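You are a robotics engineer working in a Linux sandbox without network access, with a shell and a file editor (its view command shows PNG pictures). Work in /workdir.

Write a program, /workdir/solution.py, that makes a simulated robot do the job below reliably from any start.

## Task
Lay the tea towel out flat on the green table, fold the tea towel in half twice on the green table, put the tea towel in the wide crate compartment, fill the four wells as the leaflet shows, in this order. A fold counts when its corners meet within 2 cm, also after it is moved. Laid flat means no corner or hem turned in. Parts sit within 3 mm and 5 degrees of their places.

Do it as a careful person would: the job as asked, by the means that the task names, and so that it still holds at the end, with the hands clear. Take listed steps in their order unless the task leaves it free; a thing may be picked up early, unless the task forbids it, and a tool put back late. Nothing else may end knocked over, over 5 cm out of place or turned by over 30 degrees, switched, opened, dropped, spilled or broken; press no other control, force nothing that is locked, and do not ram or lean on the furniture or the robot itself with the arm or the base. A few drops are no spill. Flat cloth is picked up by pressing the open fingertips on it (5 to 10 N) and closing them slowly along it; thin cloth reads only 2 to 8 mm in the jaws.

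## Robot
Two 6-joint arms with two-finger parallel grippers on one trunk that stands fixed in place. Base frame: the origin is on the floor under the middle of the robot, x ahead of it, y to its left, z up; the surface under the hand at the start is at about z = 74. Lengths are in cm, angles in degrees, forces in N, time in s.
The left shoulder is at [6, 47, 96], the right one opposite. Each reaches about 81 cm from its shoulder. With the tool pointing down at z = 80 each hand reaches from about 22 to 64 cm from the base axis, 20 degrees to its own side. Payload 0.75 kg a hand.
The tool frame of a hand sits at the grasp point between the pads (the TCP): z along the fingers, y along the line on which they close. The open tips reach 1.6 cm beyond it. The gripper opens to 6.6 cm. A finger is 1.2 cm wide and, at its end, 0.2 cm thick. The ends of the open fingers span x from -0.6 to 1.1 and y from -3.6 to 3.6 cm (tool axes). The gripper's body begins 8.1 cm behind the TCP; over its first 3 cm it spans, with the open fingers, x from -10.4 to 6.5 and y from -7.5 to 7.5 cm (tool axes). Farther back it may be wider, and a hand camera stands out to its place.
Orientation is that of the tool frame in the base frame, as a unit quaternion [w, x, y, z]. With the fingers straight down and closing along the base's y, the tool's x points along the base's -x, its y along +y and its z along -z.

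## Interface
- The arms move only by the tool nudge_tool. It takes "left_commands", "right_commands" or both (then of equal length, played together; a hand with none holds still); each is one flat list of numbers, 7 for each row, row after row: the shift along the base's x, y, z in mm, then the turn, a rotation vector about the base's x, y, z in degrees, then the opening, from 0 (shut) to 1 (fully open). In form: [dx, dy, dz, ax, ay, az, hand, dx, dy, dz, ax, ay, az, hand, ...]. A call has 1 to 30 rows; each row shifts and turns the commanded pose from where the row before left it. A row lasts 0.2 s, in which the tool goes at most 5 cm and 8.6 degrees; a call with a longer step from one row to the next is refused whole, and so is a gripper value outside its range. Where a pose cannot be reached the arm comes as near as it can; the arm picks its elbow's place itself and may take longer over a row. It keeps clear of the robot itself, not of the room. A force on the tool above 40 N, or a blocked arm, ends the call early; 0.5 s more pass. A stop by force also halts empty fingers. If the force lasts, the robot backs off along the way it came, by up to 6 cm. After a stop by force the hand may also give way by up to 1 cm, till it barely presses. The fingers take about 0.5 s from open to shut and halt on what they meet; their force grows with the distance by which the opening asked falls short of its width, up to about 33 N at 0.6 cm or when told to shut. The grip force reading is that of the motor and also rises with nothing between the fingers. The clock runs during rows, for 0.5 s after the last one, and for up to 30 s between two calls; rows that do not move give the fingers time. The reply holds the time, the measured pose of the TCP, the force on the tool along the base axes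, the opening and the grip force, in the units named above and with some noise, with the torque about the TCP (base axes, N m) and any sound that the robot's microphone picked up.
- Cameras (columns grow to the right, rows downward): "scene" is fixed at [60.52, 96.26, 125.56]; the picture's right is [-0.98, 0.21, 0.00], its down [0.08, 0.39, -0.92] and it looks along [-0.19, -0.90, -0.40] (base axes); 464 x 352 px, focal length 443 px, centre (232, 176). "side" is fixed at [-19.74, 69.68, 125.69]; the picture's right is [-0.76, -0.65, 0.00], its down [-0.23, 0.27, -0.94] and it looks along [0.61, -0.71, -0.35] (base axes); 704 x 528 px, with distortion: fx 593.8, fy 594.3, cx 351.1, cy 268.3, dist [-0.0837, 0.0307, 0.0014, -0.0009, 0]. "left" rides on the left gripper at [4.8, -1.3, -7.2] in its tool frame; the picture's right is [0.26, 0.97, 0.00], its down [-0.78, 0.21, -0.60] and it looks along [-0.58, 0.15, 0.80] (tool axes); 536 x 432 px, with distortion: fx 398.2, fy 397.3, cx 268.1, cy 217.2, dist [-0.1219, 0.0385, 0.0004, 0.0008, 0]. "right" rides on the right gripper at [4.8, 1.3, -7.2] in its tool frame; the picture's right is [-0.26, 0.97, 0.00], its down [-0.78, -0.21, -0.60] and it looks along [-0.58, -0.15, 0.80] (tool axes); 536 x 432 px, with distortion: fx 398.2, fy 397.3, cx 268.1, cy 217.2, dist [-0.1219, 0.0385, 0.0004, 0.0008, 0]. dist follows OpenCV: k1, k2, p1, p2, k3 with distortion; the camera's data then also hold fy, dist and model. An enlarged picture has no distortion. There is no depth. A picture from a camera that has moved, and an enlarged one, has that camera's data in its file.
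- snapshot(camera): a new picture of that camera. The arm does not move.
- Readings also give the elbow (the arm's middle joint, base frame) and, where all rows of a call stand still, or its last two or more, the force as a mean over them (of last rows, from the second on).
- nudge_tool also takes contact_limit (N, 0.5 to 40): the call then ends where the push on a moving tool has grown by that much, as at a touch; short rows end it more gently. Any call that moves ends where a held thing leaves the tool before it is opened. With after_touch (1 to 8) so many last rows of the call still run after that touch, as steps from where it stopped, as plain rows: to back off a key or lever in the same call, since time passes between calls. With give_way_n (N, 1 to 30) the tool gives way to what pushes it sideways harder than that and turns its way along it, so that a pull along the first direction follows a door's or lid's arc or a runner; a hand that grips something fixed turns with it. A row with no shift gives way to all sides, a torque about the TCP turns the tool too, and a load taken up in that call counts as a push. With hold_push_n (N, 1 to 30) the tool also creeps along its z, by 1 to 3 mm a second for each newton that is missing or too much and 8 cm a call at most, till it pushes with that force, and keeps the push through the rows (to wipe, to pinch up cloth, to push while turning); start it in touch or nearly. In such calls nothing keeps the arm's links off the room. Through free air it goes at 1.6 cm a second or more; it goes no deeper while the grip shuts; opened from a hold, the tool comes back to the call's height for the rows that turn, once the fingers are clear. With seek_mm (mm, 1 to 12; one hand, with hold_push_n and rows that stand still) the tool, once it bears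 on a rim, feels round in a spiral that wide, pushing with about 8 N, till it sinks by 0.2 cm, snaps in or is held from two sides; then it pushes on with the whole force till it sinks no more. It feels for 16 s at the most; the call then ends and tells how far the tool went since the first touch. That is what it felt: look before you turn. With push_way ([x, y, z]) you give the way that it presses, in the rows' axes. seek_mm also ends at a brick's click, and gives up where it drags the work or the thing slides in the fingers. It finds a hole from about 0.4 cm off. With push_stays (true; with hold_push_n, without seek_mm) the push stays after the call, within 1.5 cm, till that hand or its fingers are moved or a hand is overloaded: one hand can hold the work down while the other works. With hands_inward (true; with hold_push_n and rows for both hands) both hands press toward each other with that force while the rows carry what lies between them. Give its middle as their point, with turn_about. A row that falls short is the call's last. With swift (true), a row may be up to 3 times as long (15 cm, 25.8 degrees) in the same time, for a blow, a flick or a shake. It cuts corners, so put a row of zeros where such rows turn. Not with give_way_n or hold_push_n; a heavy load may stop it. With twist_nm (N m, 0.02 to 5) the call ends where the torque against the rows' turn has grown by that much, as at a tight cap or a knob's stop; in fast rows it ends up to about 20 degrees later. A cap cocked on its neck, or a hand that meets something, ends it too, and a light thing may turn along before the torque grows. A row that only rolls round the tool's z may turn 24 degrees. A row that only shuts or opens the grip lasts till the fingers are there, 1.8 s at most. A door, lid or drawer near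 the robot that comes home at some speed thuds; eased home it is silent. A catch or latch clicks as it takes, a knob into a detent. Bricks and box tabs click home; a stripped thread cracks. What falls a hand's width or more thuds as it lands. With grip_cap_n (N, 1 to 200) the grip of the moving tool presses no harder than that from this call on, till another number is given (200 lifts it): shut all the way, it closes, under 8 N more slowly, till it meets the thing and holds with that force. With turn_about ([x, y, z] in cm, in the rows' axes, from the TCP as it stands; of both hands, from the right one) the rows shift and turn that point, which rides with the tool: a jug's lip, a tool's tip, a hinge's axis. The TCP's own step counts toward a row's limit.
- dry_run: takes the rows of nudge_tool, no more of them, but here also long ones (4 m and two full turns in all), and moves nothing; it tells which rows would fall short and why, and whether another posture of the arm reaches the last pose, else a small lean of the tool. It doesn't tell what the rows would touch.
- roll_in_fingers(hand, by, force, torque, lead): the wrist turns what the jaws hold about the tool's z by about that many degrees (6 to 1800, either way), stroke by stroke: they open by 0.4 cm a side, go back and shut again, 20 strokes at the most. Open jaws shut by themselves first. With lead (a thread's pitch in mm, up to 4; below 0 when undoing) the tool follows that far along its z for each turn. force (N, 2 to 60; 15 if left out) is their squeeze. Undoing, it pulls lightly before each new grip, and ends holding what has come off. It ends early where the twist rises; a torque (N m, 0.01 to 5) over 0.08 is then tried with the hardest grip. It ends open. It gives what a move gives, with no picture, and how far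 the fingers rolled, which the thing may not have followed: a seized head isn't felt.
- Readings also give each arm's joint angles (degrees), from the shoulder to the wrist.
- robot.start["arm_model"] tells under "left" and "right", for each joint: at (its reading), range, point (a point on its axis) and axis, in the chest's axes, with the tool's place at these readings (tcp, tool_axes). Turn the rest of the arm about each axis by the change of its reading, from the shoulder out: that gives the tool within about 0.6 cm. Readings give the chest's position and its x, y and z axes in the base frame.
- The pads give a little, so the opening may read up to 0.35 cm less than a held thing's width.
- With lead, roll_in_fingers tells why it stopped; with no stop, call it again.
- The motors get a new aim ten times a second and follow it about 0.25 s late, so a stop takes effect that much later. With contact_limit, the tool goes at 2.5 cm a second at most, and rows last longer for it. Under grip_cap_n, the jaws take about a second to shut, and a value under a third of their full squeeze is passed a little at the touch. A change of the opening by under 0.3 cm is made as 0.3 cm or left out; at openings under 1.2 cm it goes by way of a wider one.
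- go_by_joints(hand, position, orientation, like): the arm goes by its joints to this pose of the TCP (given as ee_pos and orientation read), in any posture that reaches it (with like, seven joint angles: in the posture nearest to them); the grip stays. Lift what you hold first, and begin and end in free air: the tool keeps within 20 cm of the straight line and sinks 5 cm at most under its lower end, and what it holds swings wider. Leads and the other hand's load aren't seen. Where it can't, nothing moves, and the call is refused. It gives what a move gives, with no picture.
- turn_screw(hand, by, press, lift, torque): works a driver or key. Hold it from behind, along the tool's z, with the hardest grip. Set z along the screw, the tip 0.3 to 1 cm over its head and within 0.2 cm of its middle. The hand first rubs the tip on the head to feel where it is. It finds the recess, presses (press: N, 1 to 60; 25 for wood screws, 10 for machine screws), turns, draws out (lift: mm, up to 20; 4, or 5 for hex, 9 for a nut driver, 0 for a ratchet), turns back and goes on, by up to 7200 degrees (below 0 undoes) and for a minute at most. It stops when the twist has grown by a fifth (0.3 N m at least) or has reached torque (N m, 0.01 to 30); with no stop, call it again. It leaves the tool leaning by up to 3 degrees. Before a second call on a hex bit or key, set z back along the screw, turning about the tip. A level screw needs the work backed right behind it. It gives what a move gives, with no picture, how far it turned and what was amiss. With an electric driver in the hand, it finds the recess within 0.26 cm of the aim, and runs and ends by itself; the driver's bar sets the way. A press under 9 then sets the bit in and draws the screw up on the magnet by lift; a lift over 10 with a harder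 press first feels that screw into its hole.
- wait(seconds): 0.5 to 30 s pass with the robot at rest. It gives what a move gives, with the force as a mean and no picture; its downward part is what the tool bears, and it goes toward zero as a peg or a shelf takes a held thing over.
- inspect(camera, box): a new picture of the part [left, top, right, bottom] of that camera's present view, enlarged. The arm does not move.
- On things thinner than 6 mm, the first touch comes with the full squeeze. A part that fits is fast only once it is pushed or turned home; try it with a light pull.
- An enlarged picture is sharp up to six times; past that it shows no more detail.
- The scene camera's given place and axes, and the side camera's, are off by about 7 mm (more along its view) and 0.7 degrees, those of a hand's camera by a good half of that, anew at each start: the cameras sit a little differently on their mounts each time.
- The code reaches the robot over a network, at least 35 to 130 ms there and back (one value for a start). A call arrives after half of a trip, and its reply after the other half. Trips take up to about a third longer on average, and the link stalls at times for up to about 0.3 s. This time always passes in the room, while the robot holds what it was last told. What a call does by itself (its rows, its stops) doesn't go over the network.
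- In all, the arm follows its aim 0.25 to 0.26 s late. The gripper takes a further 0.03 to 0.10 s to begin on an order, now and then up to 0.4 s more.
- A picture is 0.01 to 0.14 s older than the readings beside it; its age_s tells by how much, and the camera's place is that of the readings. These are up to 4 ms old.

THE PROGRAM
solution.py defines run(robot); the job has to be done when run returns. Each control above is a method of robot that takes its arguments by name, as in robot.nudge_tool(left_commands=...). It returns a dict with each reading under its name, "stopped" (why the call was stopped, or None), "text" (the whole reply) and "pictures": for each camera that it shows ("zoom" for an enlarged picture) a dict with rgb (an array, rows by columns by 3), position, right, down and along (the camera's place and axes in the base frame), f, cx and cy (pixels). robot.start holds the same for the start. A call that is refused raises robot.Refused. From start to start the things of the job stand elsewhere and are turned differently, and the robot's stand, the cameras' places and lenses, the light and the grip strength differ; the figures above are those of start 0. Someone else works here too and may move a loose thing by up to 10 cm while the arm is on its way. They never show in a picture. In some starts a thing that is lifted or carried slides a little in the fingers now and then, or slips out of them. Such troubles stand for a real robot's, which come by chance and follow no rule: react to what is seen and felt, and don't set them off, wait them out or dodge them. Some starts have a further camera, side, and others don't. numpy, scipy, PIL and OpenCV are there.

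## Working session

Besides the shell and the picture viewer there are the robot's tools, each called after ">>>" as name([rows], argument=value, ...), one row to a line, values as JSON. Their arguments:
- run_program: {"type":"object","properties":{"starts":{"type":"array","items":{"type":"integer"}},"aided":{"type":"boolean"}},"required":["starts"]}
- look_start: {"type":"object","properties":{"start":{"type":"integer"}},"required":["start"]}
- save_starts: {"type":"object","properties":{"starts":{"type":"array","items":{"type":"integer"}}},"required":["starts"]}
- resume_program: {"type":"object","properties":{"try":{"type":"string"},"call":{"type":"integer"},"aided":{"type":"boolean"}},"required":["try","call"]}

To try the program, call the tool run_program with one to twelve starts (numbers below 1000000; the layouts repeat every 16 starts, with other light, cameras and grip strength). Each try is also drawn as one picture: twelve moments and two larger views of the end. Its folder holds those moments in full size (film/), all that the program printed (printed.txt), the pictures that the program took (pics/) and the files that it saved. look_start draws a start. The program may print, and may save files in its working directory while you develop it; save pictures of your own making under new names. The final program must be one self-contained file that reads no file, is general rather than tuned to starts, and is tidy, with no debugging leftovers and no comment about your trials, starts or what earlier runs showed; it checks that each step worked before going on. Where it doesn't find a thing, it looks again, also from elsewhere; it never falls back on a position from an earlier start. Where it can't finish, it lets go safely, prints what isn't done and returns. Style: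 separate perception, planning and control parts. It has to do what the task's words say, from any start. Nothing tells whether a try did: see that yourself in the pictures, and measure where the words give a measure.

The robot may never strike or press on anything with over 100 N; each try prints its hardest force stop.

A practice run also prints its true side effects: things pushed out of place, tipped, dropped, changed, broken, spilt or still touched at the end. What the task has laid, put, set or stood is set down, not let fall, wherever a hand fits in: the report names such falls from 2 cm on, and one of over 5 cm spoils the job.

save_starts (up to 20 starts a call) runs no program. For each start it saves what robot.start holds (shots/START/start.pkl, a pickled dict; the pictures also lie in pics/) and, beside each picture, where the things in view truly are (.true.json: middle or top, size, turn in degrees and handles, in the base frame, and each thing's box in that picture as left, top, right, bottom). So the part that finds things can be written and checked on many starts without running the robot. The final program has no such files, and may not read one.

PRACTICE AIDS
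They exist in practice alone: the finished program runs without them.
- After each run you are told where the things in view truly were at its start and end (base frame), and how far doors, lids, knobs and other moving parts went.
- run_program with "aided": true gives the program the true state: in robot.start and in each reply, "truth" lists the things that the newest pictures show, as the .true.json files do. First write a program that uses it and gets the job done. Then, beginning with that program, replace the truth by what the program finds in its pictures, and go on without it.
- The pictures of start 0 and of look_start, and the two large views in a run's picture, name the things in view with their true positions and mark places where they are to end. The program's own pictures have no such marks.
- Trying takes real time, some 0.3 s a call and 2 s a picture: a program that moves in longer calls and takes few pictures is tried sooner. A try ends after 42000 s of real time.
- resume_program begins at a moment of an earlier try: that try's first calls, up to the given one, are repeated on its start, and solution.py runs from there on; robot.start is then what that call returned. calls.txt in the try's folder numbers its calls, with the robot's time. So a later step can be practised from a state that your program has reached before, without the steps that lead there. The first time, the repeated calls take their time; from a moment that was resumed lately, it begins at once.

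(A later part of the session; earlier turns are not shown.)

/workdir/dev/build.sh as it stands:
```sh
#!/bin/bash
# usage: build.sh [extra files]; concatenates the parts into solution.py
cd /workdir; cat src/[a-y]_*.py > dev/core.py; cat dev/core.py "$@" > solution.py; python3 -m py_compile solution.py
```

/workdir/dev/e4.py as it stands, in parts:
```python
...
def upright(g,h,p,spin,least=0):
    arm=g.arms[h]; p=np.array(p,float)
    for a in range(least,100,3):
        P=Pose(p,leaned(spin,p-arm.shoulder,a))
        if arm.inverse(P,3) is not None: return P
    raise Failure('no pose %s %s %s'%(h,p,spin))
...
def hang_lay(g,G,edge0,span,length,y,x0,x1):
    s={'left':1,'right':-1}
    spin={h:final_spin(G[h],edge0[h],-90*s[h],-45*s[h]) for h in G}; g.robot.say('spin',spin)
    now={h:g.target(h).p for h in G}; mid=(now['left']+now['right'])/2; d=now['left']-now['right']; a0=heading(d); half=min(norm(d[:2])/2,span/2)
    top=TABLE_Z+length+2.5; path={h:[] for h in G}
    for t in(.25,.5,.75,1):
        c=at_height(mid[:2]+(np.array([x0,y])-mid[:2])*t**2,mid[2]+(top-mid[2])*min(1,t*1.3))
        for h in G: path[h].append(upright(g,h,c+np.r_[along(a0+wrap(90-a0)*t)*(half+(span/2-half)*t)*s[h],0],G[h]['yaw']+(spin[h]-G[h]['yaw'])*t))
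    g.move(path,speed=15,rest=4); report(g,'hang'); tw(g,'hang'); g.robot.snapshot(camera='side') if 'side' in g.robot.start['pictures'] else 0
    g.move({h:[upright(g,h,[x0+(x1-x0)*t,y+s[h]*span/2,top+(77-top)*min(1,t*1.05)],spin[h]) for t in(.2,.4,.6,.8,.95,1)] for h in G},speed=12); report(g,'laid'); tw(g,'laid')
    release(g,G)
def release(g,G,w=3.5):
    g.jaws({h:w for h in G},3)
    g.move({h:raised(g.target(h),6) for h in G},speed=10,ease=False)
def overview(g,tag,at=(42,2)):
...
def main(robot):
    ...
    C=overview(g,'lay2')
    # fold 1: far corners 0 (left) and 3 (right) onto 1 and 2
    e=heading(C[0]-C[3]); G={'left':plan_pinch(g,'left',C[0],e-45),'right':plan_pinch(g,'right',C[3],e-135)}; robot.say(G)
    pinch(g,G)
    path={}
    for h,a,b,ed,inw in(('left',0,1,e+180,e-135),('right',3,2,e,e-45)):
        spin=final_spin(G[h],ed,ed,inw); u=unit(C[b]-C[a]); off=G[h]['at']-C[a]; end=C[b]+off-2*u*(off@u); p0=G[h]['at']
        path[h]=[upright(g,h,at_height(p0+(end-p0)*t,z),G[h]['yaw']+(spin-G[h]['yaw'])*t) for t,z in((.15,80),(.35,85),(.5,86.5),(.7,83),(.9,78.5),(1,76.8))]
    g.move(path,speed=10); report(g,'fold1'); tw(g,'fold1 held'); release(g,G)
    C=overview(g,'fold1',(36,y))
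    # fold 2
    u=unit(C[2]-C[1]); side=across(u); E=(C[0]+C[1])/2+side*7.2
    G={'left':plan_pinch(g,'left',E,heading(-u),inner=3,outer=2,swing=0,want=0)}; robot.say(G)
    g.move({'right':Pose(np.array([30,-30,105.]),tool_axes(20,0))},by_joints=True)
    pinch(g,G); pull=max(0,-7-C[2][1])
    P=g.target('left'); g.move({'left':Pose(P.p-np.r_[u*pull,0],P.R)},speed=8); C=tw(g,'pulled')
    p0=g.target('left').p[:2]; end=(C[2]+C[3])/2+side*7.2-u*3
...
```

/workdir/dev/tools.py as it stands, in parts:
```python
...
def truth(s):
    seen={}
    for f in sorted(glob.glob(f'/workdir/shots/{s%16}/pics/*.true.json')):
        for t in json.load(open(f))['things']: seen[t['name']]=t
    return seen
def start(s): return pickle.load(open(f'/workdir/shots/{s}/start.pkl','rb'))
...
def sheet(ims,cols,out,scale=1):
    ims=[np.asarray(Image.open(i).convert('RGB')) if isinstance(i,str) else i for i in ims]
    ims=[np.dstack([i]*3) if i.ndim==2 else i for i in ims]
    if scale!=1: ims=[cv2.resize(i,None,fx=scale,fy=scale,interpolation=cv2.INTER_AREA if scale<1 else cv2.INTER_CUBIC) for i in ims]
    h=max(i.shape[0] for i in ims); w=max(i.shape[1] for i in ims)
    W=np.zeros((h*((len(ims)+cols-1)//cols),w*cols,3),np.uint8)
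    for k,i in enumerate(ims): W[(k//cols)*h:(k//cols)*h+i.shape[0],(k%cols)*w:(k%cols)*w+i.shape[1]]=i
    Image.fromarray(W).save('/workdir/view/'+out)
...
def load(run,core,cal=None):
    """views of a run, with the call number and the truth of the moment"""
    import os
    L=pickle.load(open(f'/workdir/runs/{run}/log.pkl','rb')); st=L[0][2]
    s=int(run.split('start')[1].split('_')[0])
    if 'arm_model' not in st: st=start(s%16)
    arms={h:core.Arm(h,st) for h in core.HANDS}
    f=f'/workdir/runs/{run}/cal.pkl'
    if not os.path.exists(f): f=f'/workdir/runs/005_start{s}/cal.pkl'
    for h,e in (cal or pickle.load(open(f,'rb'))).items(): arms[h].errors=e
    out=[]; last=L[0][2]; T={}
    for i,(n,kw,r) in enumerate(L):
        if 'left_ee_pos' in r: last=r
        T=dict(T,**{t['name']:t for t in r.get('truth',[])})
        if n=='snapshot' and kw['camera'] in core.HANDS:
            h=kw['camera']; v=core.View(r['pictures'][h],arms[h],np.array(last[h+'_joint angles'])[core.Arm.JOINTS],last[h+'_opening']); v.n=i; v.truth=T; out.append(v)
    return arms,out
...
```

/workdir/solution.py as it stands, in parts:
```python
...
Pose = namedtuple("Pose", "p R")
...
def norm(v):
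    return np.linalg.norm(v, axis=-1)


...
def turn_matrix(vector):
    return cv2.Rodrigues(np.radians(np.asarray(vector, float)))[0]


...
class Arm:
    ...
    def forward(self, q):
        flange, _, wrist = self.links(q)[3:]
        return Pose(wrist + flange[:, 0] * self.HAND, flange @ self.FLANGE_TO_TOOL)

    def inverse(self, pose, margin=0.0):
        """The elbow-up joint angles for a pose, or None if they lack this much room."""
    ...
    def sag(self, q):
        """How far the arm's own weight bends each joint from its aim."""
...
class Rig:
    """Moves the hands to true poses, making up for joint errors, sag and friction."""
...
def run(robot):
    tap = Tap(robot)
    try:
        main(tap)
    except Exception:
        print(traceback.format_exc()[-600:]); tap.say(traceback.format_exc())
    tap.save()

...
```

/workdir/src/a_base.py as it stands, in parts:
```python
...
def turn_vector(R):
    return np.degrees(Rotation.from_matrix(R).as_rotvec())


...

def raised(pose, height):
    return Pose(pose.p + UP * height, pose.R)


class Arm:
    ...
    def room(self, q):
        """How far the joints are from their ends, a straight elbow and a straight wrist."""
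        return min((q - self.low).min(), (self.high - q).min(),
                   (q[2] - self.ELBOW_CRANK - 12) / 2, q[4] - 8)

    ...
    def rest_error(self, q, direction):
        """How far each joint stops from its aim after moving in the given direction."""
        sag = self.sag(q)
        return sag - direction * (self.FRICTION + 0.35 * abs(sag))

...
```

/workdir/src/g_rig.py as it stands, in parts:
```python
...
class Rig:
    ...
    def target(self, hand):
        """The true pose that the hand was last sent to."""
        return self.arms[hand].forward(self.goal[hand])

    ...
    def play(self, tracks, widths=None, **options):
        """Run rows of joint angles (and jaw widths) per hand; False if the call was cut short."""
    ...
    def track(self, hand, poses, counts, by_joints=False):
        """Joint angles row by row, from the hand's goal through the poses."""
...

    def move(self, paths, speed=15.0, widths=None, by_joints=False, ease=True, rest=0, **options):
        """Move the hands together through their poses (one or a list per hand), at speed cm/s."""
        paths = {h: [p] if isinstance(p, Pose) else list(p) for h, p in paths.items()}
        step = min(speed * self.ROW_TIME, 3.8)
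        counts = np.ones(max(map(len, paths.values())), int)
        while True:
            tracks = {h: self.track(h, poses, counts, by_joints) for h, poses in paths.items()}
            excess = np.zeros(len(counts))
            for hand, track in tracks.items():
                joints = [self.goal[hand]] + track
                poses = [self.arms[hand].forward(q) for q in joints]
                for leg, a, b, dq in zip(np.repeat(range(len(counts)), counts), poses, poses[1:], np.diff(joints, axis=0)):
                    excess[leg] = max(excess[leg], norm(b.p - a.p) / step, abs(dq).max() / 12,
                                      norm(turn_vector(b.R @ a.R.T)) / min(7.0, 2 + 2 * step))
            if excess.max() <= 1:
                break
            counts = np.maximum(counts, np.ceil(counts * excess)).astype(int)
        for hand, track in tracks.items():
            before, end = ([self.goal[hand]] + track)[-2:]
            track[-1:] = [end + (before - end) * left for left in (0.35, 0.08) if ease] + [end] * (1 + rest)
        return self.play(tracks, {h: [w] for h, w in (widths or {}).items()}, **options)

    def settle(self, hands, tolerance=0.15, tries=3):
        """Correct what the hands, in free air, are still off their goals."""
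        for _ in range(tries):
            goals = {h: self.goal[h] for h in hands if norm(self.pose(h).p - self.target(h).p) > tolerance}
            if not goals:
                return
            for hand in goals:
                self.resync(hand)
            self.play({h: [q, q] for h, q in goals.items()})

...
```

```bash
cd /workdir/dev; cat > fake.py <<'E'
"""kinematic stand-in for dry checks"""
import sys,pickle,numpy as np,importlib.util
from tools import start,truth,Rot
spec=importlib.util.spec_from_file_location('sol','/workdir/solution.py'); sol=importlib.util.module_from_spec(spec); spec.loader.exec_module(sol)
class Fake:
    Refused=RuntimeError
    def __init__(s,n):
        s.start=dict(start(n)); s.start['truth']=list(truth(n).values()); s.r=dict(s.start); s.g=sol.Rig(s); s.aim=dict(s.g.aim); s.t=0
    def nudge_tool(s,**kw):
        r=dict(s.r,stopped=None,text='',pictures={}); r.pop('arm_model',0); r.pop('truth',0)
        for h in sol.HANDS:
            rows=np.reshape(kw.get(h+'_commands',[]),(-1,7)); a=s.g.arms[h]
            for row in rows:
                assert sol.norm(row[:3])<=50 and sol.norm(row[3:6])<=8.6 and 0<=row[6]<=1,row
                s.aim[h]=sol.Pose(s.aim[h].p+row[:3]/10,sol.turn_matrix(row[3:6])@s.aim[h].R); q=a.inverse(s.aim[h],-9)
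                assert q is not None,(h,s.aim[h])
                if ((q<a.low)|(q>a.high)).any(): print('limit',h,q)
                q=q+a.sag(q); r[h+'_joint angles']=list(np.insert(q,2,0)); r[h+'_opening']=max(.2,row[6]*6.6)
                P=a.forward(q); r[h+'_ee_pos']=list(P.p); r[h+'_orientation']=list(np.roll(Rot.from_matrix(P.R).as_quat(),1))
            if len(rows): n=len(rows)
        s.t+=n*.2+.6; r['t']=s.t; s.r=r; return r
    def snapshot(s,camera): return dict(pictures={camera:s.start['pictures'][camera]})
E
cat > t9.py <<'E'
from fake import *
import os; os.chdir('/tmp')
for n in(3,5,1):
    y=6 if n!=1 else 2; y0=3 if n!=1 else -2
    L={'lay1':[(60,y0-15),(60,y0+15),(27,y0+15),(27,y0-15)],'lay2':[(56,y+22),(26,y+22),(26,y-22),(56,y-22)],'fold1':[(26,y+22),(26,y+22),(26,y-22),(26,y-22)],'pulled':[(26,37),(26,37),(26,-7),(26,-7)],'fold2':[(26,-7)]*4}
    sol.tw=lambda g,tag:np.array(L.get(tag,L['lay1']),float)
    f=Fake(n); sol.run(f); print(n,f.t)
E
python3 t9.py; grep -v NOTE /tmp/dev.txt | cut -c1-150 | grep -v '^  ' | tail -50
```

```text
^^^^^^^^^^^^^^^^^^^^^^^^^^^^^^^^^^^^^^^^^^^^^^^^^
  File "/workdir/solution.py", line 428, in play
    self.reading = self.robot.nudge_tool(**commands, **options)
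                   ~~~~~~~~~~~~~~~~~~~~~^^^^^^^^^^^^^^^^^^^^^^^
  File "/workdir/solution.py", line 503, in call
    r = getattr(s.robot, name)(**kw); s.n += 1
  File "/workdir/dev/fake.py", line 16, in nudge_tool
    assert q is not None,(h,s.aim[h])
           ^^^^^^^^^^^^^
AssertionError: ('left', Pose(p=array([ 58.73,  13.51, 122.18]), R=array([[ 0.55,  0.5 ,  0.67],
       [ 0.83, -0.37, -0.41],
       [ 0.05,  0.78, -0.62]])))

3 10.4
^^^^^^^^^^^^^^^^^^^^^^^^^^^^^^^^^^^^^^^^^^^^^^^^
  File "/workdir/solution.py", line 428, in play
    self.reading = self.robot.nudge_tool(**commands, **options)
                   ~~~~~~~~~~~~~~~~~~~~~^^^^^^^^^^^^^^^^^^^^^^^
  File "/workdir/solution.py", line 503, in call
    r = getattr(s.robot, name)(**kw); s.n += 1
  File "/workdir/dev/fake.py", line 16, in nudge_tool
    assert q is not None,(h,s.aim[h])
           ^^^^^^^^^^^^^
AssertionError: ('right', Pose(p=array([ 47.59,  -8.66, 103.72]), R=array([[-0.03, -1.  ,  0.08],
       [-0.99,  0.04,  0.11],
       [-0.11, -0.07, -0.99]])))

5 16.400000000000002
^^^^^^^^^^^^^^^^^^^^^^^^^^^^^^^^^^^^^^^^^^^^^^^^
  File "/workdir/solution.py", line 428, in play
    self.reading = self.robot.nudge_tool(**commands, **options)
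                   ~~~~~~~~~~~~~~~~~~~~~^^^^^^^^^^^^^^^^^^^^^^^
  File "/workdir/solution.py", line 503, in call
    r = getattr(s.robot, name)(**kw); s.n += 1
  File "/workdir/dev/fake.py", line 16, in nudge_tool
    assert q is not None,(h,s.aim[h])
           ^^^^^^^^^^^^^
AssertionError: ('right', Pose(p=array([ 55.71, -16.85, 120.59]), R=array([[ 0.23, -0.83,  0.51],
       [-0.93, -0.03,  0.37],
       [-0.28, -0.56, -0.78]])))

1 10.000000000000002
[0 0s] {'left': {'P': Pose(p=array([52.35,  2.  , 75.78]), R=array([[-0.78,  0.57,  0.25],
[4 6s] pressed l [53.13  2.16 75.64] err [0.78 0.16 0.55] [-0.5 -0.8  0. ] F [-0.6 -0.8 -0.1] op 3.7 0.1
[4 6s] pressed r [ 53.52 -22.09  75.28] err [0.22 0.73 0.38] [ 0.4 -0.8  0. ] F [0.4 0.3 0.2] op 4.3 0.1
[7 9s] shut l [51.52  0.25 75.6 ] err [ 0.23 -0.24  0.52] [-0.4 -0.4  0. ] F [-0.6 -0.8 -0.1] op 0.2 0.1
[7 9s] shut r [ 53.06 -20.01  75.27] err [0.14 0.69 0.37] [ 0.3 -0.6  0. ] F [0.4 0.3 0.2] op 0.2 0.1
[8 10s] up l [51.6   0.17 79.04] err [ 0.31 -0.32  1.75] [-0.9 -0.9  0. ] F [-0.6 -0.8 -0.1] op 0.2 0.1
[8 10s] up r [ 53.5  -19.76  78.88] err [0.58 0.94 1.78] [ 1.  -1.9 -0. ] F [0.4 0.3 0.2] op 0.2 0.1
[10 10s] spin {'left': np.float64(-90.0), 'right': np.float64(135.0)}
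[10 10s] Traceback (most recent call last):
AssertionError: ('right', Pose(p=array([ 55.71, -16.85, 120.59]), R=array([[ 0.23, -0.83,  0.51],
```

```bash
cd /workdir; python3 - <<'E'
p='src/g_rig.py'; s=open(p).read()
a=s.index("    def move("); b=s.index("    def settle(")
s=s[:a]+'''    def move(self, paths, speed=15.0, widths=None, by_joints=False, ease=True, rest=0, **options):
        """Move the hands together through their poses (one or a list per hand), at speed cm/s."""
        paths = {h: [p] if isinstance(p, Pose) else list(p) for h, p in paths.items()}
        counts = np.max([[1 + int(pose_gap(a, b, 1.5, 4)) for a, b in zip([self.target(h)] + poses, poses)]
                         for h, poses in paths.items()], axis=0)
        fine = {h: np.array([self.goal[h]] + self.track(h, poses, counts, by_joints)) for h, poses in paths.items()}
        step, rows = min(speed * self.ROW_TIME, 3.6), 1e-6
        for hand, joints in fine.items():
            poses = [self.arms[hand].forward(q) for q in joints]
            gaps = [pose_gap(a, b, step, min(6.5, 2 + 2 * step)) for a, b in zip(poses, poses[1:])]
            rows = np.maximum(rows, np.maximum(gaps, abs(np.diff(joints, axis=0)).max(1) / 11))
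        clock = np.r_[0, np.cumsum(rows)]
        times = np.linspace(0, clock[-1], math.ceil(clock[-1]) + 1)
        times = np.r_[times[1:-1], times[-1] - times[1] * np.array([0.35, 0.08] * ease + [0] * (1 + rest))]
        tracks = {h: list(np.array([np.interp(times, clock, q) for q in joints.T]).T) for h, joints in fine.items()}
        return self.play(tracks, {h: [w] for h, w in (widths or {}).items()}, **options)

'''+s[b:]
open(p,'w').write(s)
p='src/a_base.py'; s=open(p).read()
s=s.replace('''def raised(pose, height):''','''def pose_gap(a, b, length, angle):
    """How many steps of that length and angle lie between two poses."""
    return max(norm(b.p - a.p) / length, norm(turn_vector(b.R @ a.R.T)) / angle)


def raised(pose, height):''')
s=s.replace("(q[2] - self.ELBOW_CRANK - 12) / 2","(q[2] - self.ELBOW_CRANK - 18) / 2")
open(p,'w').write(s)
p='dev/e4.py'; s=open(p).read()
s=s.replace("range(least,100,3)","range(least,100,2)").replace("for t in(.25,.5,.75,1):","for t in np.linspace(0,1,11)[1:]:").replace("g.move(path,speed=15,rest=4)","g.move(path,speed=15,rest=4,by_joints=True)").replace("for t in(.2,.4,.6,.8,.95,1)] for h in G},speed=12)","for t in(.1,.2,.3,.4,.5,.6,.7,.8,.95,1)] for h in G},speed=12,by_joints=True)")
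s=s.replace("g.move(path,speed=10)","g.move(path,speed=10,by_joints=True)").replace("g.move({h:raised(g.target(h),6) for h in G},speed=10,ease=False)","g.move({h:raised(g.target(h),5) for h in G},speed=10,ease=False)")
open(p,'w').write(s)
p='dev/fake.py'; s=open(p).read()
s=s.replace("s.aim[h]=sol.Pose(s.aim[h].p+row[:3]/10,sol.turn_matrix(row[3:6])@s.aim[h].R); q=a.inverse(s.aim[h],-9)","s.aim[h]=sol.Pose(s.aim[h].p+row[:3]/10,sol.turn_matrix(row[3:6])@s.aim[h].R); q=a.inverse(s.aim[h],-12)")
s=s.replace("q=q+a.sag(q); r[","F=a.sag(q)-a.rest_error(q,1); q=np.clip(np.array(r[h+'_joint angles'])[a.JOINTS],q+a.sag(q)-F,q+a.sag(q)+F); r[")
open(p,'w').write(s)
E
dev/build.sh dev/devkit.py dev/cals.py dev/e4.py; cd dev; python3 t9.py;  grep -v NOTE /tmp/dev.txt | cut -c1-130 | grep -v '^  ' | tail -50
```

```text
3 134.00000000000006
5 132.20000000000007
1 133.60000000000005
[3 5s] pressed l [52.34  2.01 75.07] err [-0.01  0.01 -0.01] [0. 0. 0.] F [-0.6 -0.8 -0.1] op 3.7 0.1
[3 5s] pressed r [ 53.27 -22.83  74.88] err [-0.03 -0.01 -0.02] [-0.   0.1  0. ] F [0.4 0.3 0.2] op 4.3 0.1
[6 7s] shut l [51.28  0.5  75.07] err [-0.01  0.01 -0.01] [0. 0. 0.] F [-0.6 -0.8 -0.1] op 0.2 0.1
[6 7s] shut r [ 52.91 -20.7   74.89] err [-0.01 -0.   -0.01] [-0.  0. -0.] F [0.4 0.3 0.2] op 0.2 0.1
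[7 9s] up l [51.31  0.51 77.28] err [ 0.02  0.02 -0.  ] [ 0.  -0.   0.2] F [-0.6 -0.8 -0.1] op 0.2 0.1
[7 9s] up r [ 52.91 -20.7   77.09] err [-0.01 -0.   -0.01] [-0.  0. -0.] F [0.4 0.3 0.2] op 0.2 0.1
[9 9s] spin {'left': np.float64(-90.0), 'right': np.float64(135.0)}
[10 15s] hang l [ 59.99  10.25 119.52] err [-0.01  0.    0.02] [-0. -0.  0.] F [-0.6 -0.8 -0.1] op 0.2 0.1
[10 15s] hang r [ 59.97 -14.24 119.55] err [-0.03  0.01  0.05] [0. 0. 0.] F [0.4 0.3 0.2] op 0.2 0.1
[12 21s] laid l [29.   10.25 77.  ] err [-0.  0.  0.] [ 0. -0.  0.] F [-0.6 -0.8 -0.1] op 0.2 0.1
[12 21s] laid r [ 28.98 -14.25  77.  ] err [-0.02 -0.    0.  ] [-0.  0. -0.] F [0.4 0.3 0.2] op 0.2 0.1
[17 28s] {'right': {'P': Pose(p=array([27.61, 11.89, 75.74]), R=array([[-0.49, -0.87,  0.1 ],
[20 34s] pressed l [59.21 12.57 74.97] err [-0.07  0.05 -0.1 ] [0.1 0.1 0. ] F [-0.6 -0.8 -0.1] op 4.3 0.1
[20 34s] pressed r [27.59 11.84 74.97] err [-0.02 -0.06 -0.07] [-0.1  0.   0. ] F [0.4 0.3 0.2] op 4.1 0.1
[23 36s] shut l [57.75 11.01 75.06] err [-0.01  0.01 -0.01] [0. 0. 0.] F [-0.6 -0.8 -0.1] op 0.2 0.1
[23 36s] shut r [29.38 10.86 75.03] err [-0.   -0.01 -0.01] [-0.  0.  0.] F [0.4 0.3 0.2] op 0.2 0.1
[24 37s] up l [57.75 11.   77.27] err [-0.  0. -0.] [ 0. -0.  0.] F [-0.6 -0.8 -0.1] op 0.2 0.1
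[24 37s] up r [29.37 10.85 77.22] err [-0.01 -0.01 -0.02] [-0.1  0.   0. ] F [0.4 0.3 0.2] op 0.2 0.1
[26 37s] spin {'right': np.float64(150.0), 'left': np.float64(45.0)}
[27 43s] hang l [ 61.02  21.75 104.35] err [ 0.02 -0.   -0.15] [0.1 0.1 0. ] F [-0.6 -0.8 -0.1] op 0.2 0.1
[27 43s] hang r [ 60.99 -17.74 104.5 ] err [-0.01  0.01  0.  ] [-0.  0. -0.] F [0.4 0.3 0.2] op 0.2 0.1
[29 48s] laid l [28.5  21.76 77.  ] err [-0.    0.01  0.  ] [ 0.  0. -0.] F [-0.6 -0.8 -0.1] op 0.2 0.1
[29 48s] laid r [ 28.49 -17.75  77.  ] err [-0.01 -0.    0.  ] [-0.  0. -0.] F [0.4 0.3 0.2] op 0.2 0.1
[34 56s] {'left': {'P': Pose(p=array([55.58, 23.22, 75.6 ]), R=array([[-0.71,  0.71,  0.  ],
[37 62s] pressed l [55.55 23.24 74.88] err [-0.02  0.01 -0.02] [ 0.  0. -0.] F [-0.6 -0.8 -0.1] op 4.3 0.1
[37 62s] pressed r [ 55.54 -19.24  74.87] err [-0.03 -0.01 -0.03] [-0.   0.1 -0. ] F [0.4 0.3 0.2] op 4.3 0.1
[40 64s] shut l [54.05 21.71 74.9 ] err [-0.01  0.01 -0.  ] [ 0.  0. -0.] F [-0.6 -0.8 -0.1] op 0.2 0.1
[40 64s] shut r [ 54.04 -17.71  74.89] err [-0.01 -0.01 -0.01] [-0.   0.1  0. ] F [0.4 0.3 0.2] op 0.2 0.1
[41 65s] up l [54.03 21.72 77.08] err [-0.03  0.02 -0.02] [ 0.  0. -0.] F [-0.6 -0.8 -0.1] op 0.2 0.1
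[41 65s] up r [ 54.03 -17.72  77.07] err [-0.03 -0.02 -0.03] [-0.   0.1 -0. ] F [0.4 0.3 0.2] op 0.2 0.1
[44 70s] fold1 l [28.12 21.88 76.8 ] err [ 0. -0. -0.] [-0. -0. -0.] F [-0.6 -0.8 -0.1] op 0.2 0.1
[44 70s] fold1 r [ 28.12 -17.88  76.8 ] err [-0.01  0.   -0.  ] [-0.  0. -0.] F [0.4 0.3 0.2] op 0.2 0.1
[49 77s] {'left': {'P': Pose(p=array([33.45, 23.5 , 75.6 ]), R=array([[-1.,  0.,  0.],
[53 84s] pressed l [33.43 23.52 74.89] err [-0.02  0.02 -0.01] [ 0.  0. -0.] F [-0.6 -0.8 -0.1] op 5.0 0.1
[53 84s] pressed r [ 29.99 -30.01 105.01] err [-0.01 -0.01  0.01] [-0. -0. -0.] F [0.4 0.3 0.2] op 6.6 0.1
[55 87s] shut l [33.44 21.01 74.89] err [-0.01  0.01 -0.01] [ 0.  0. -0.] F [-0.6 -0.8 -0.1] op 0.2 0.1
[55 87s] shut r [ 29.99 -30.01 105.01] err [-0.01 -0.01  0.01] [-0. -0. -0.] F [0.4 0.3 0.2] op 6.6 0.1
[56 88s] up l [33.44 21.01 77.1 ] err [-0.01  0.01 -0.  ] [ 0.  0. -0.] F [-0.6 -0.8 -0.1] op 0.2 0.1
[56 88s] up r [ 29.99 -30.01 105.01] err [-0.01 -0.01  0.01] [-0. -0. -0.] F [0.4 0.3 0.2] op 6.6 0.1
[59 97s] fold2 l [33.2  -3.99 77.19] err [ 0.    0.01 -0.01] [ 0. -0. -0.] F [-0.6 -0.8 -0.1] op 0.2 0.1
[59 97s] fold2 r [ 29.99 -30.01 105.01] err [-0.01 -0.01  0.01] [-0. -0. -0.] F [0.4 0.3 0.2] op 6.6 0.1
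[64 102s] {'right': {'P': Pose(p=array([33.25, -6.5 , 75.6 ]), R=array([[-1.,  0.,  0.],
[68 110s] pressed l [ 29.99  30.01 105.01] err [-0.01  0.01  0.01] [-0. -0. -0.] F [-0.6 -0.8 -0.1] op 6.6 0.1
[68 110s] pressed r [33.24 -6.52 74.88] err [-0.01 -0.02 -0.02] [-0.  0.  0.] F [0.4 0.3 0.2] op 6.0 0.1
[70 112s] shut l [ 29.99  30.01 105.01] err [-0.01  0.01  0.01] [-0. -0. -0.] F [-0.6 -0.8 -0.1] op 6.6 0.1
[70 112s] shut r [33.25 -3.51 74.89] err [-0.   -0.01 -0.01] [-0.  0.  0.] F [0.4 0.3 0.2] op 0.2 0.1
[71 114s] up l [ 29.99  30.01 105.01] err [-0.01  0.01  0.01] [-0. -0. -0.] F [-0.6 -0.8 -0.1] op 6.6 0.1
[71 114s] up r [33.25 -3.51 77.1 ] err [-0.   -0.01 -0.  ] [-0.  0.  0.] F [0.4 0.3 0.2] op 0.2 0.1
[75 127s] in l [ 29.99  30.01 105.01] err [-0.01  0.01  0.01] [-0. -0. -0.] F [-0.6 -0.8 -0.1] op 6.6 0.1
[75 127s] in r [ 33.5 -45.5  78. ] err [-0.  0. -0.] [-0. -0.  0.] F [0.4 0.3 0.2] op 0.2 0.1
```

>>> run_program(starts=[3,5,1], aided=true)

```text
start 3: the program ran to its end; ended at 152 s after 99 calls; force stops 0; side effects: none; picture: runs/006_start3/film.png
truly, at the start (base frame, cm): tea towel middle [43.0, 4.9, 75.8], its own corners [[34.0, 12.2, 74.1], [42.1, 11.3, 74.1], [55.5, 14.3, 74.1], [46.7, -12.0, 74.1]], 29% lying open; green table top [55.0, -4.0, 74.0], turned 90.0 degrees; wide crate compartment top [42.0, -30.5, 74.5], turned -90.0 degrees; candle tin middle [43.8, 35.1, 76.8], turned 0.0 degrees; wax melt bar middle [58.6, 25.3, 77.7], turned -157.0 degrees; blue matchbox middle [29.1, 26.2, 76.8], turned 148.0 degrees; small oil bottle middle [48.1, 42.6, 77.8], turned -111.0 degrees; gift crate middle [42.0, -34.0, 75.8], turned -90.0 degrees
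truly, at the end (base frame, cm): tea towel middle [37.7, -27.6, 76.5], its own corners [[31.5, -28.0, 76.1], [45.9, -26.8, 74.6], [42.4, -28.3, 74.8], [32.5, -25.5, 74.6]], 16% lying open; green table top [55.0, -4.0, 74.0], turned 90.0 degrees; wide crate compartment top [42.0, -30.5, 74.5], turned -90.0 degrees; candle tin middle [43.8, 35.1, 76.8], turned 0.0 degrees; wax melt bar middle [56.9, 29.6, 74.9], turned -158.0 degrees; blue matchbox middle [30.3, 30.1, 74.7], turned 146.0 degrees; small oil bottle middle [48.1, 42.6, 77.8], turned -111.0 degrees; gift crate middle [42.0, -34.0, 75.8], turned -90.0 degrees; leaflet middle [74.0, -25.0, 87.3], turned -84.0 degrees

start 5: the program ran to its end; ended at 143 s after 95 calls; force stops 0; side effects: none; picture: runs/006_start5/film.png
truly, at the start (base frame, cm): tea towel middle [46.6, 11.8, 75.9], its own corners [[38.0, 18.8, 74.1], [46.6, 19.0, 74.1], [59.8, 20.1, 76.7], [50.5, -5.8, 74.1]], 28% lying open; green table top [54.9, -4.0, 74.0], turned 90.0 degrees; wide crate compartment top [42.0, -30.5, 74.5], turned -90.0 degrees; candle tin middle [59.0, 48.4, 76.8], turned -82.0 degrees; wax melt bar middle [28.0, 35.3, 77.7], turned -161.0 degrees; blue matchbox middle [40.6, 21.9, 76.8], turned -156.0 degrees; small oil bottle middle [34.4, 40.6, 77.8], turned -174.0 degrees
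truly, at the end (base frame, cm): tea towel middle [43.3, -22.9, 76.4], its own corners [[32.0, -33.5, 74.6], [49.8, -22.5, 78.4], [37.5, -10.7, 76.8], [44.1, -15.7, 74.1]], 25% lying open; green table top [54.9, -4.0, 74.0], turned 90.0 degrees; wide crate compartment top [42.0, -30.5, 74.5], turned -90.0 degrees; candle tin middle [59.0, 48.4, 76.8], turned -82.0 degrees; wax melt bar middle [28.0, 35.3, 77.7], turned -161.0 degrees; blue matchbox middle [37.8, 24.4, 74.7], turned -151.0 degrees; small oil bottle middle [34.4, 40.6, 77.8], turned -174.0 degrees; gift crate middle [42.0, -34.0, 75.8], turned -90.0 degrees; leaflet middle [73.3, -38.4, 87.3], turned -97.0 degrees

start 1: the program ran to its end; ended at 35 s after 21 calls; force stops 0; side effects: none; picture: runs/006_start1/film.png
truly, at the start (base frame, cm): tea towel middle [45.1, -7.6, 75.8], its own corners [[36.3, -1.5, 74.1], [44.1, -1.4, 74.1], [51.6, 3.2, 74.1], [53.2, -23.7, 74.2]], 29% lying open; green table top [54.9, -19.0, 74.0], turned 90.0 degrees; wide crate compartment top [42.0, -45.5, 74.5], turned -90.0 degrees; candle tin middle [57.5, 0.9, 76.8], turned 67.0 degrees; wax melt bar middle [54.2, 16.1, 77.7], turned 75.0 degrees; blue matchbox middle [39.7, 16.6, 76.8], turned -89.0 degrees; small oil bottle middle [34.4, 24.8, 77.8], turned -76.0 degrees; gift crate middle [42.0, -49.0, 75.8], turned -90.0 degrees; leaflet middle [70.7, -44.4, 87.3], turned -80.0 degrees
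truly, at the end (base frame, cm): tea towel middle [50.8, -13.1, 75.0], its own corners [[58.7, -13.4, 74.3], [56.6, -10.3, 74.1], [40.3, -13.5, 74.1], [27.5, -13.9, 75.1]], 44% lying open; green table top [54.9, -19.0, 74.0], turned 90.0 degrees; wide crate compartment top [42.0, -45.5, 74.5], turned -90.0 degrees; candle tin middle [57.5, 0.9, 76.8], turned 67.0 degrees; wax melt bar middle [54.2, 16.1, 77.7], turned 75.0 degrees; blue matchbox middle [39.7, 16.6, 76.8], turned -89.0 degrees; small oil bottle middle [34.4, 24.8, 77.8], turned -76.0 degrees
Traceback (most recent call last):
  File "solution.py", line 519, in run
    main(tap)
    ~~~~^^^^^
  File "solution.py", line 594, in main
    e=heading(C[1]-C[2]); G={'right':plan_pinch(g,'right',C[2],e+135),'left':plan_pinch(g,'left',C[1],e+45)}; robot.say(G)
                                                                             ~~~~~~~~~~^^^^^^^^^^^^^^^^^^^^
  File "solution.py", line 550, in plan_pinch
    if best is None: raise Failure('no pinch %s %s'%(h,corner))
                     ^^^^^^^^^^^^^^^^^^^^^^^^^^^^^^^^^^^^^^^^^^
<run_path>.Failure: no pinch left [ 56.6 -10.3]
```

```bash
cd /workdir; for s in 3 5; do grep -E 'open|up |NOTE|spin' runs/006_start$s/dev.txt | cut -c1-170; done; cd dev; cat > sh.py <<'E'
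import sys
from tools import *
run=sys.argv[1]; L=pickle.load(open(f'/workdir/runs/{run}/log.pkl','rb')); cams=sys.argv[2].split(','); a,b=int(sys.argv[3]),int(sys.argv[4])
ims=[]
for i,(n,kw,r) in enumerate(L):
    if n=='snapshot' and kw['camera'] in cams and a<=i<=b:
        im=np.ascontiguousarray(r['pictures'][kw['camera']]['rgb']).copy(); cv2.putText(im,f'{i} {kw["camera"][0]}',(5,25),0,.9,(255,255,0),2); ims.append(im)
print(len(ims)); sheet(ims,int(sys.argv[5]),sys.argv[7] if len(sys.argv)>7 else 'a.png',float(sys.argv[6]))
E
python3 sh.py 006_start3 left,right 0 999 6 .5
```

```text
[8 11s] up l [54.44 11.03 77.27] err [ 0.06 -0.48  0.13] [-0.7 -0.4 -0.3] F [ 13.7 -10.8  -5.4] op 0.18 24.6
[8 11s] up r [47.89 -9.04 77.26] err [0.17 0.13 0.16] [ 0.2 -0.3  0.1] F [ 5.3  3.1 -4.2] op 0.18 25.1
[10 11s] spin {'left': np.float64(-135.0), 'right': np.float64(135.0)}
[13 18s] hang open 0.12 top 119.7 [[59.5, -12.6, 76.2], [59.2, 16.7, 77.2], [61.5, 13.9, 118.2], [61.1, -8.9, 119.0]]
[16 24s] laid open 0.69 top 77.0 [[56.9, -11.7, 74.1], [58.1, 17.2, 74.1], [29.2, 15.1, 75.2], [29.2, -9.6, 75.2]]
[22 32s] lay1 open 0.7 top 77.0 [[56.9, -11.7, 74.1], [58.1, 17.2, 74.1], [29.1, 17.2, 75.7], [28.4, -10.9, 75.1]]
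[30 44s] up l [55.65 15.27 76.44] err [-0.45  0.31 -0.7 ] [ 0.7  0.9 -0.1] F [ 3.2 -1.5 -4.8] op 0.16 24.8
[30 44s] up r [31.25 14.85 77.25] err [-0.02  0.15 -0.06] [ 0.3 -0.1  0.2] F [ 5.9 16.2 -5.1] op 0.18 24.5
[32 44s] spin {'right': np.float64(150.0), 'left': np.float64(45.0)}
[34 50s] hang open 0.11 top 104.1 [[63.0, 18.6, 74.1], [58.1, 24.5, 91.9], [58.3, -9.4, 102.3], [61.7, -11.2, 76.9]]
[37 55s] laid open 0.7 top 78.2 [[56.0, 20.1, 74.1], [35.2, 21.7, 74.1], [26.4, -9.7, 76.8], [53.6, -11.1, 75.2]]
[43 63s] lay2 open 0.76 top 77.8 [[55.2, 20.7, 74.1], [30.1, 18.3, 74.1], [26.7, -14.2, 75.5], [56.0, -11.7, 75.2]]
[51 74s] up l [53.14 18.46 76.79] err [-0.17  0.1  -0.31] [0.4 0.1 0. ] F [ 7.2 -4.4 -5.2] op 0.18 24.9
[51 74s] up r [ 53.37 -10.08  76.3 ] err [-0.52 -0.51 -0.88] [-1.4  1.4  0.3] F [ 2.   0.6 -5. ] op 0.22 24.6
[55 79s] fold1 held open 0.44 top 79.7 [[41.2, 12.2, 77.0], [30.1, 18.4, 74.1], [25.7, -16.6, 75.4], [27.6, -11.3, 75.8]]
[61 92s] fold1 open 0.45 top 79.3 [[42.0, 12.0, 76.8], [30.1, 18.5, 74.1], [25.7, -16.9, 75.2], [26.9, -11.8, 75.7]]
[69 105s] up l [42.87 10.95 77.01] err [-0.21 -0.4  -0.09] [-0.1  0.2 -0.3] F [ 2.6 -2.2 -4.8] op 0.22 25.2
[69 105s] up r [ 29.69 -30.36 104.54] err [-0.31 -0.36 -0.46] [-0.   1.1  0.5] F [3.  3.6 1.5] op 6.6 0.1
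[72 107s] pulled open 0.44 top 79.4 [[43.6, 20.6, 75.6], [31.8, 24.1, 74.1], [32.3, -10.5, 74.9], [32.5, -5.1, 75.4]]
[74 113s] fold2 held open 0.2 top 80.5 [[39.3, -6.4, 76.0], [34.3, 6.6, 74.1], [31.8, -10.8, 74.9], [32.3, -5.5, 75.4]]
[80 120s] fold2 open 0.2 top 80.5 [[39.1, -6.9, 75.8], [34.4, 6.6, 74.1], [31.8, -10.8, 74.9], [32.3, -5.5, 75.4]]
[88 132s] up l [ 29.94  29.95 105.02] err [-0.06 -0.05  0.02] [ 0.1  0.4 -0.4] F [ 3.  -3.2  1.1] op 6.6 0.2
[88 132s] up r [42.16 -1.41 76.93] err [ 0.13  0.16 -0.17] [-0.1  0.1 -0.1] F [ 2.5  2.2 -4.3] op 0.48 4.3
[92 141s] carried open 0.09 top 104.2 [[49.6, -28.5, 99.1], [52.3, -29.1, 83.6], [48.6, -25.9, 83.5], [47.7, -28.2, 94.3]]
[94 145s] in open 0.15 top 81.2 [[31.8, -28.0, 76.2], [45.9, -26.8, 74.6], [42.4, -28.3, 74.8], [32.2, -25.6, 74.6]]
[99 152s] end open 0.16 top 80.7 [[31.5, -28.0, 76.1], [45.9, -26.8, 74.6], [42.4, -28.3, 74.8], [32.5, -25.5, 74.6]]
[8 11s] up l [58.28 17.48 76.87] err [-0.19  0.07 -0.31] [ 0.4  0.  -0.3] F [11.6 -6.3 -5.7] op 0.15 22.3
[8 11s] up r [51.03 -2.62 77.65] err [0.31 0.38 0.41] [ 0.6 -0.8  0.1] F [10.  10.2 -4.2] op 0.2 21.4
[10 11s] spin {'left': np.float64(-135.0), 'right': np.float64(90.0)}
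[12 17s] hang open 0.12 top 119.3 [[60.6, -12.2, 75.1], [60.5, 17.3, 75.8], [58.4, 15.7, 119.3], [61.8, -8.9, 117.5]]
[15 23s] laid open 0.78 top 78.0 [[62.2, -13.0, 74.1], [59.7, 17.9, 74.1], [28.1, 15.4, 78.0], [28.7, -10.2, 75.1]]
[21 31s] lay1 open 0.78 top 76.5 [[62.2, -13.0, 74.1], [59.7, 17.9, 74.1], [33.1, 17.4, 74.1], [28.5, -10.0, 76.5]]
[29 42s] up l [57.51 15.76 76.75] err [-0.17  0.07 -0.43] [0.3 0.5 0.1] F [14.1 -6.9 -5.3] op 0.26 4.2
[29 42s] up r [35.22 14.76 76.99] err [-0.02 -0.05 -0.32] [-0.1 -0.2 -0.1] F [ 7.6 16.  -5.7] op 0.22 21.9
[31 42s] spin {'right': np.float64(150.0), 'left': np.float64(45.0)}
[33 48s] hang open 0.15 top 107.2 [[65.0, 24.7, 74.1], [56.6, 24.8, 99.7], [58.5, -9.2, 102.6], [62.8, -2.9, 84.1]]
[36 53s] laid open 0.7 top 80.0 [[53.1, 30.4, 74.1], [30.4, 27.0, 74.1], [26.1, -10.6, 76.2], [50.6, 0.0, 74.2]]
[42 62s] lay2 open 0.73 top 78.3 [[54.5, 30.7, 74.1], [29.6, 28.7, 74.1], [32.3, -7.0, 74.1], [50.5, 0.6, 74.2]]
[49 72s] up l [52.18 28.81 76.85] err [-0.09  0.13 -0.25] [ 0.2 -0.1 -0.3] F [10.7 -2.7 -4.9] op 0.0 17.1
[49 72s] up r [48.09  2.62 76.8 ] err [-0.31 -0.16 -0.49] [-0.6  0.2  0.2] F [ 4.5  5.3 -2.9] op 0.13 21.8
[53 76s] fold1 held open 0.65 top 78.8 [[55.9, 30.2, 74.1], [29.3, 29.0, 74.1], [32.2, -7.4, 74.1], [31.6, -4.6, 76.0]]
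[59 85s] fold1 open 0.68 top 78.6 [[56.0, 30.1, 74.1], [27.7, 30.0, 74.1], [31.8, -7.7, 74.1], [31.2, -4.4, 74.9]]
[66 98s] up l [49.82 27.85 77.02] err [ 0.23 -0.02 -0.08] [ 0.2 -0.3 -0. ] F [ 4.5 -2.2 -4.7] op 0.24 22.0
[66 98s] up r [ 30.01 -30.2  104.72] err [ 0.01 -0.2  -0.28] [-0.4 -0.1 -0.2] F [2.5 3.2 0.8] op 6.58 0.0
[69 99s] pulled open 0.66 top 78.5 [[55.4, 31.5, 75.1], [28.8, 31.3, 74.1], [32.2, -6.9, 74.1], [31.4, -3.1, 75.0]]
[71 105s] fold2 held open 0.33 top 78.1 [[43.7, 3.2, 76.3], [37.3, 17.0, 74.1], [32.2, -6.8, 74.1], [31.4, -3.3, 75.1]]
[77 111s] fold2 open 0.33 top 78.0 [[44.3, 3.0, 75.4], [37.4, 17.0, 74.1], [32.2, -6.8, 74.1], [31.5, -3.6, 75.5]]
[84 123s] up l [ 29.9   30.1  104.84] err [-0.1   0.1  -0.16] [ 0.1 -0.2 -0.3] F [ 4.  -4.5  1.8] op 6.6 0.1
[84 123s] up r [42.32  6.41 76.93] err [-0.11 -0.17 -0.38] [-0.4  0.   0.1] F [ 9.2 17.6 -5.7] op 0.29 22.1
[88 132s] carried open 0.15 top 102.7 [[52.2, -32.0, 98.9], [50.9, -19.0, 80.1], [36.3, -12.0, 76.3], [44.3, -17.8, 74.3]]
[90 136s] in open 0.23 top 82.0 [[32.7, -32.3, 75.9], [49.7, -21.6, 78.6], [37.5, -10.7, 76.8], [44.1, -15.7, 74.1]]
[95 143s] end open 0.25 top 81.7 [[32.0, -33.5, 74.6], [49.8, -22.5, 78.4], [37.5, -10.7, 76.8], [44.1, -15.7, 74.1]]
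25
```

View /workdir/view/a.png

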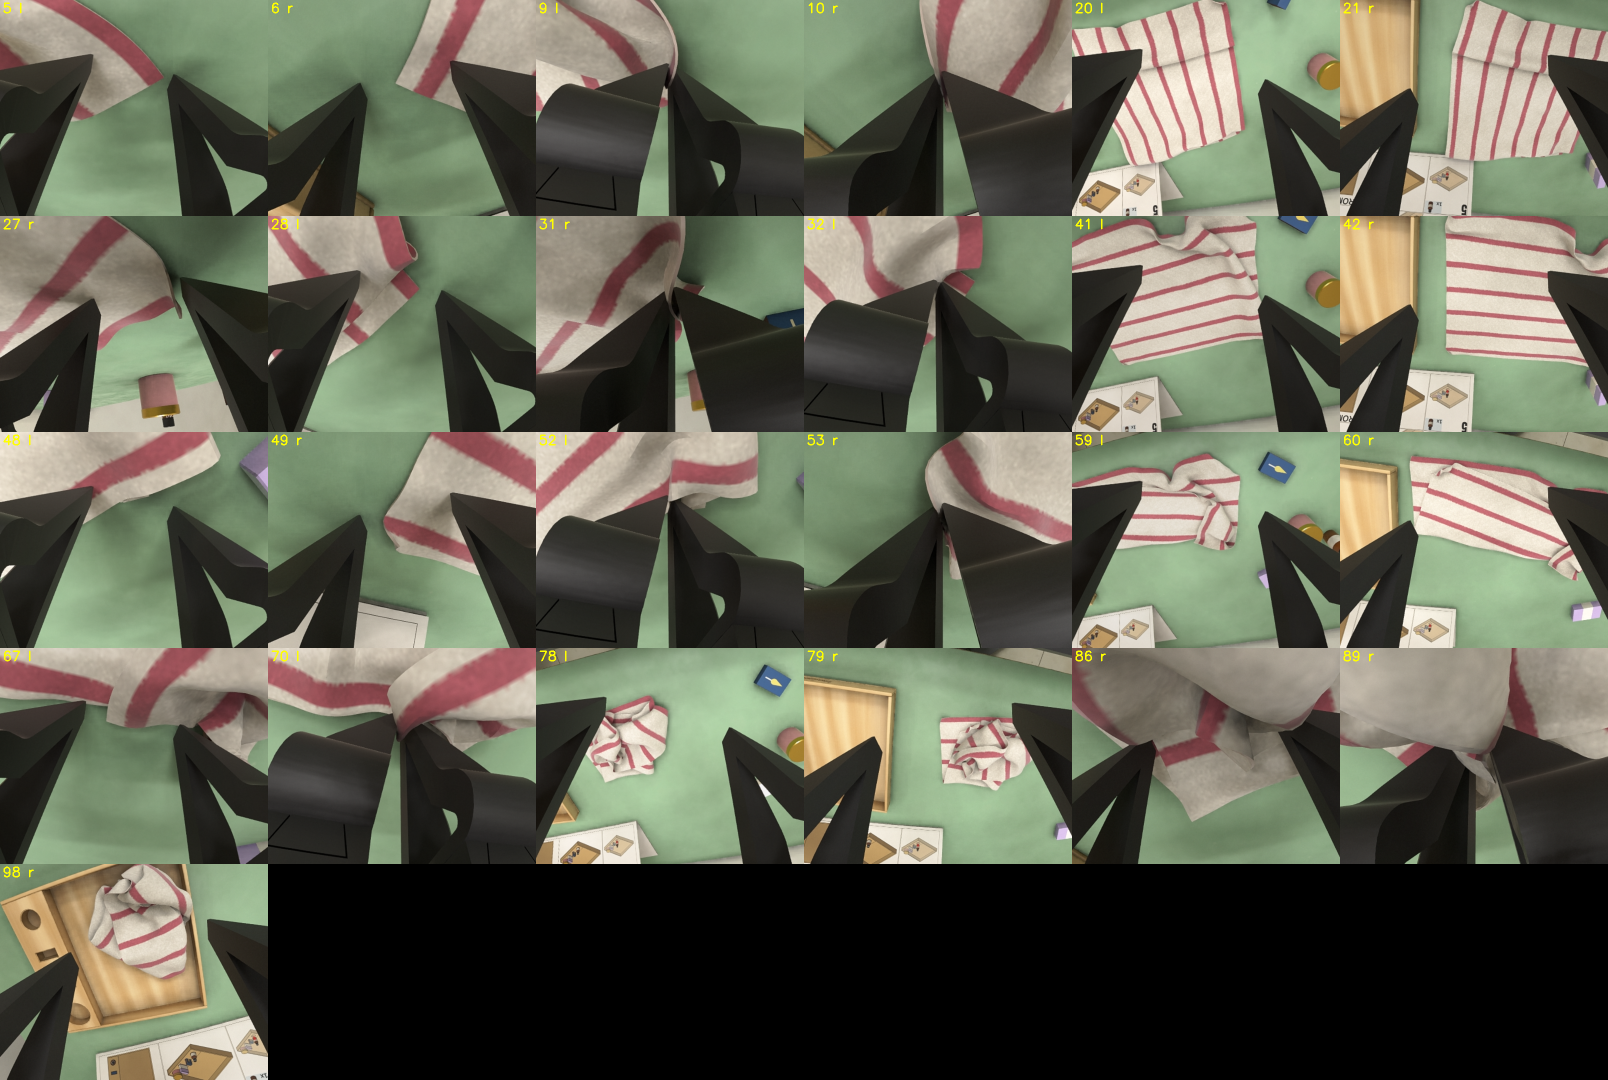

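```bash
cd /workdir/dev; cat > t10.py <<'E'
from tools import *
for d in sorted(glob.glob('/workdir/runs/00[56]*')):
    L=pickle.load(open(d+'/log.pkl','rb'))
    C=np.array([t['own_corners'] for n,kw,r in L for t in r.get('truth',[]) if t['name']=='tea towel'])
    print(d[-11:],np.linalg.norm(C-np.roll(C,-1,1),axis=2).max(0))
E
python3 t10.py; python3 sh.py 006_start3 scene,side 0 60 4 .6;  python3 sh.py 006_start5 left,right 0 62 6 .5 b.png
```

```text
/005_start0 [14.18 29.69 26.73 39.6 ]
/005_start1 [28.54 42.51 31.01 42.08]
005_start12 [18.87 27.49 28.95 41.79]
005_start13 [ 8.37 13.04 27.19 27.08]
005_start14 [ 8.74 10.62 24.76 23.61]
005_start15 [29.02 43.83 28.23 42.01]
/005_start2 [17.2  43.   31.65 26.59]
/005_start3 [28.21 44.45 30.75 41.31]
/005_start4 [ 7.74 15.63 25.11 22.7 ]
/005_start5 [30.25 39.79 31.13 40.75]
/005_start8 [ 7.81 13.52 27.86 25.99]
/005_start9 [ 7.13 13.46 26.52 23.1 ]
/006_start1 [ 7.8  18.08 28.88 41.32]
/006_start3 [29.52 41.25 29.88 43.  ]
/006_start5 [31.01 43.58 28.29 42.63]
9
18
```

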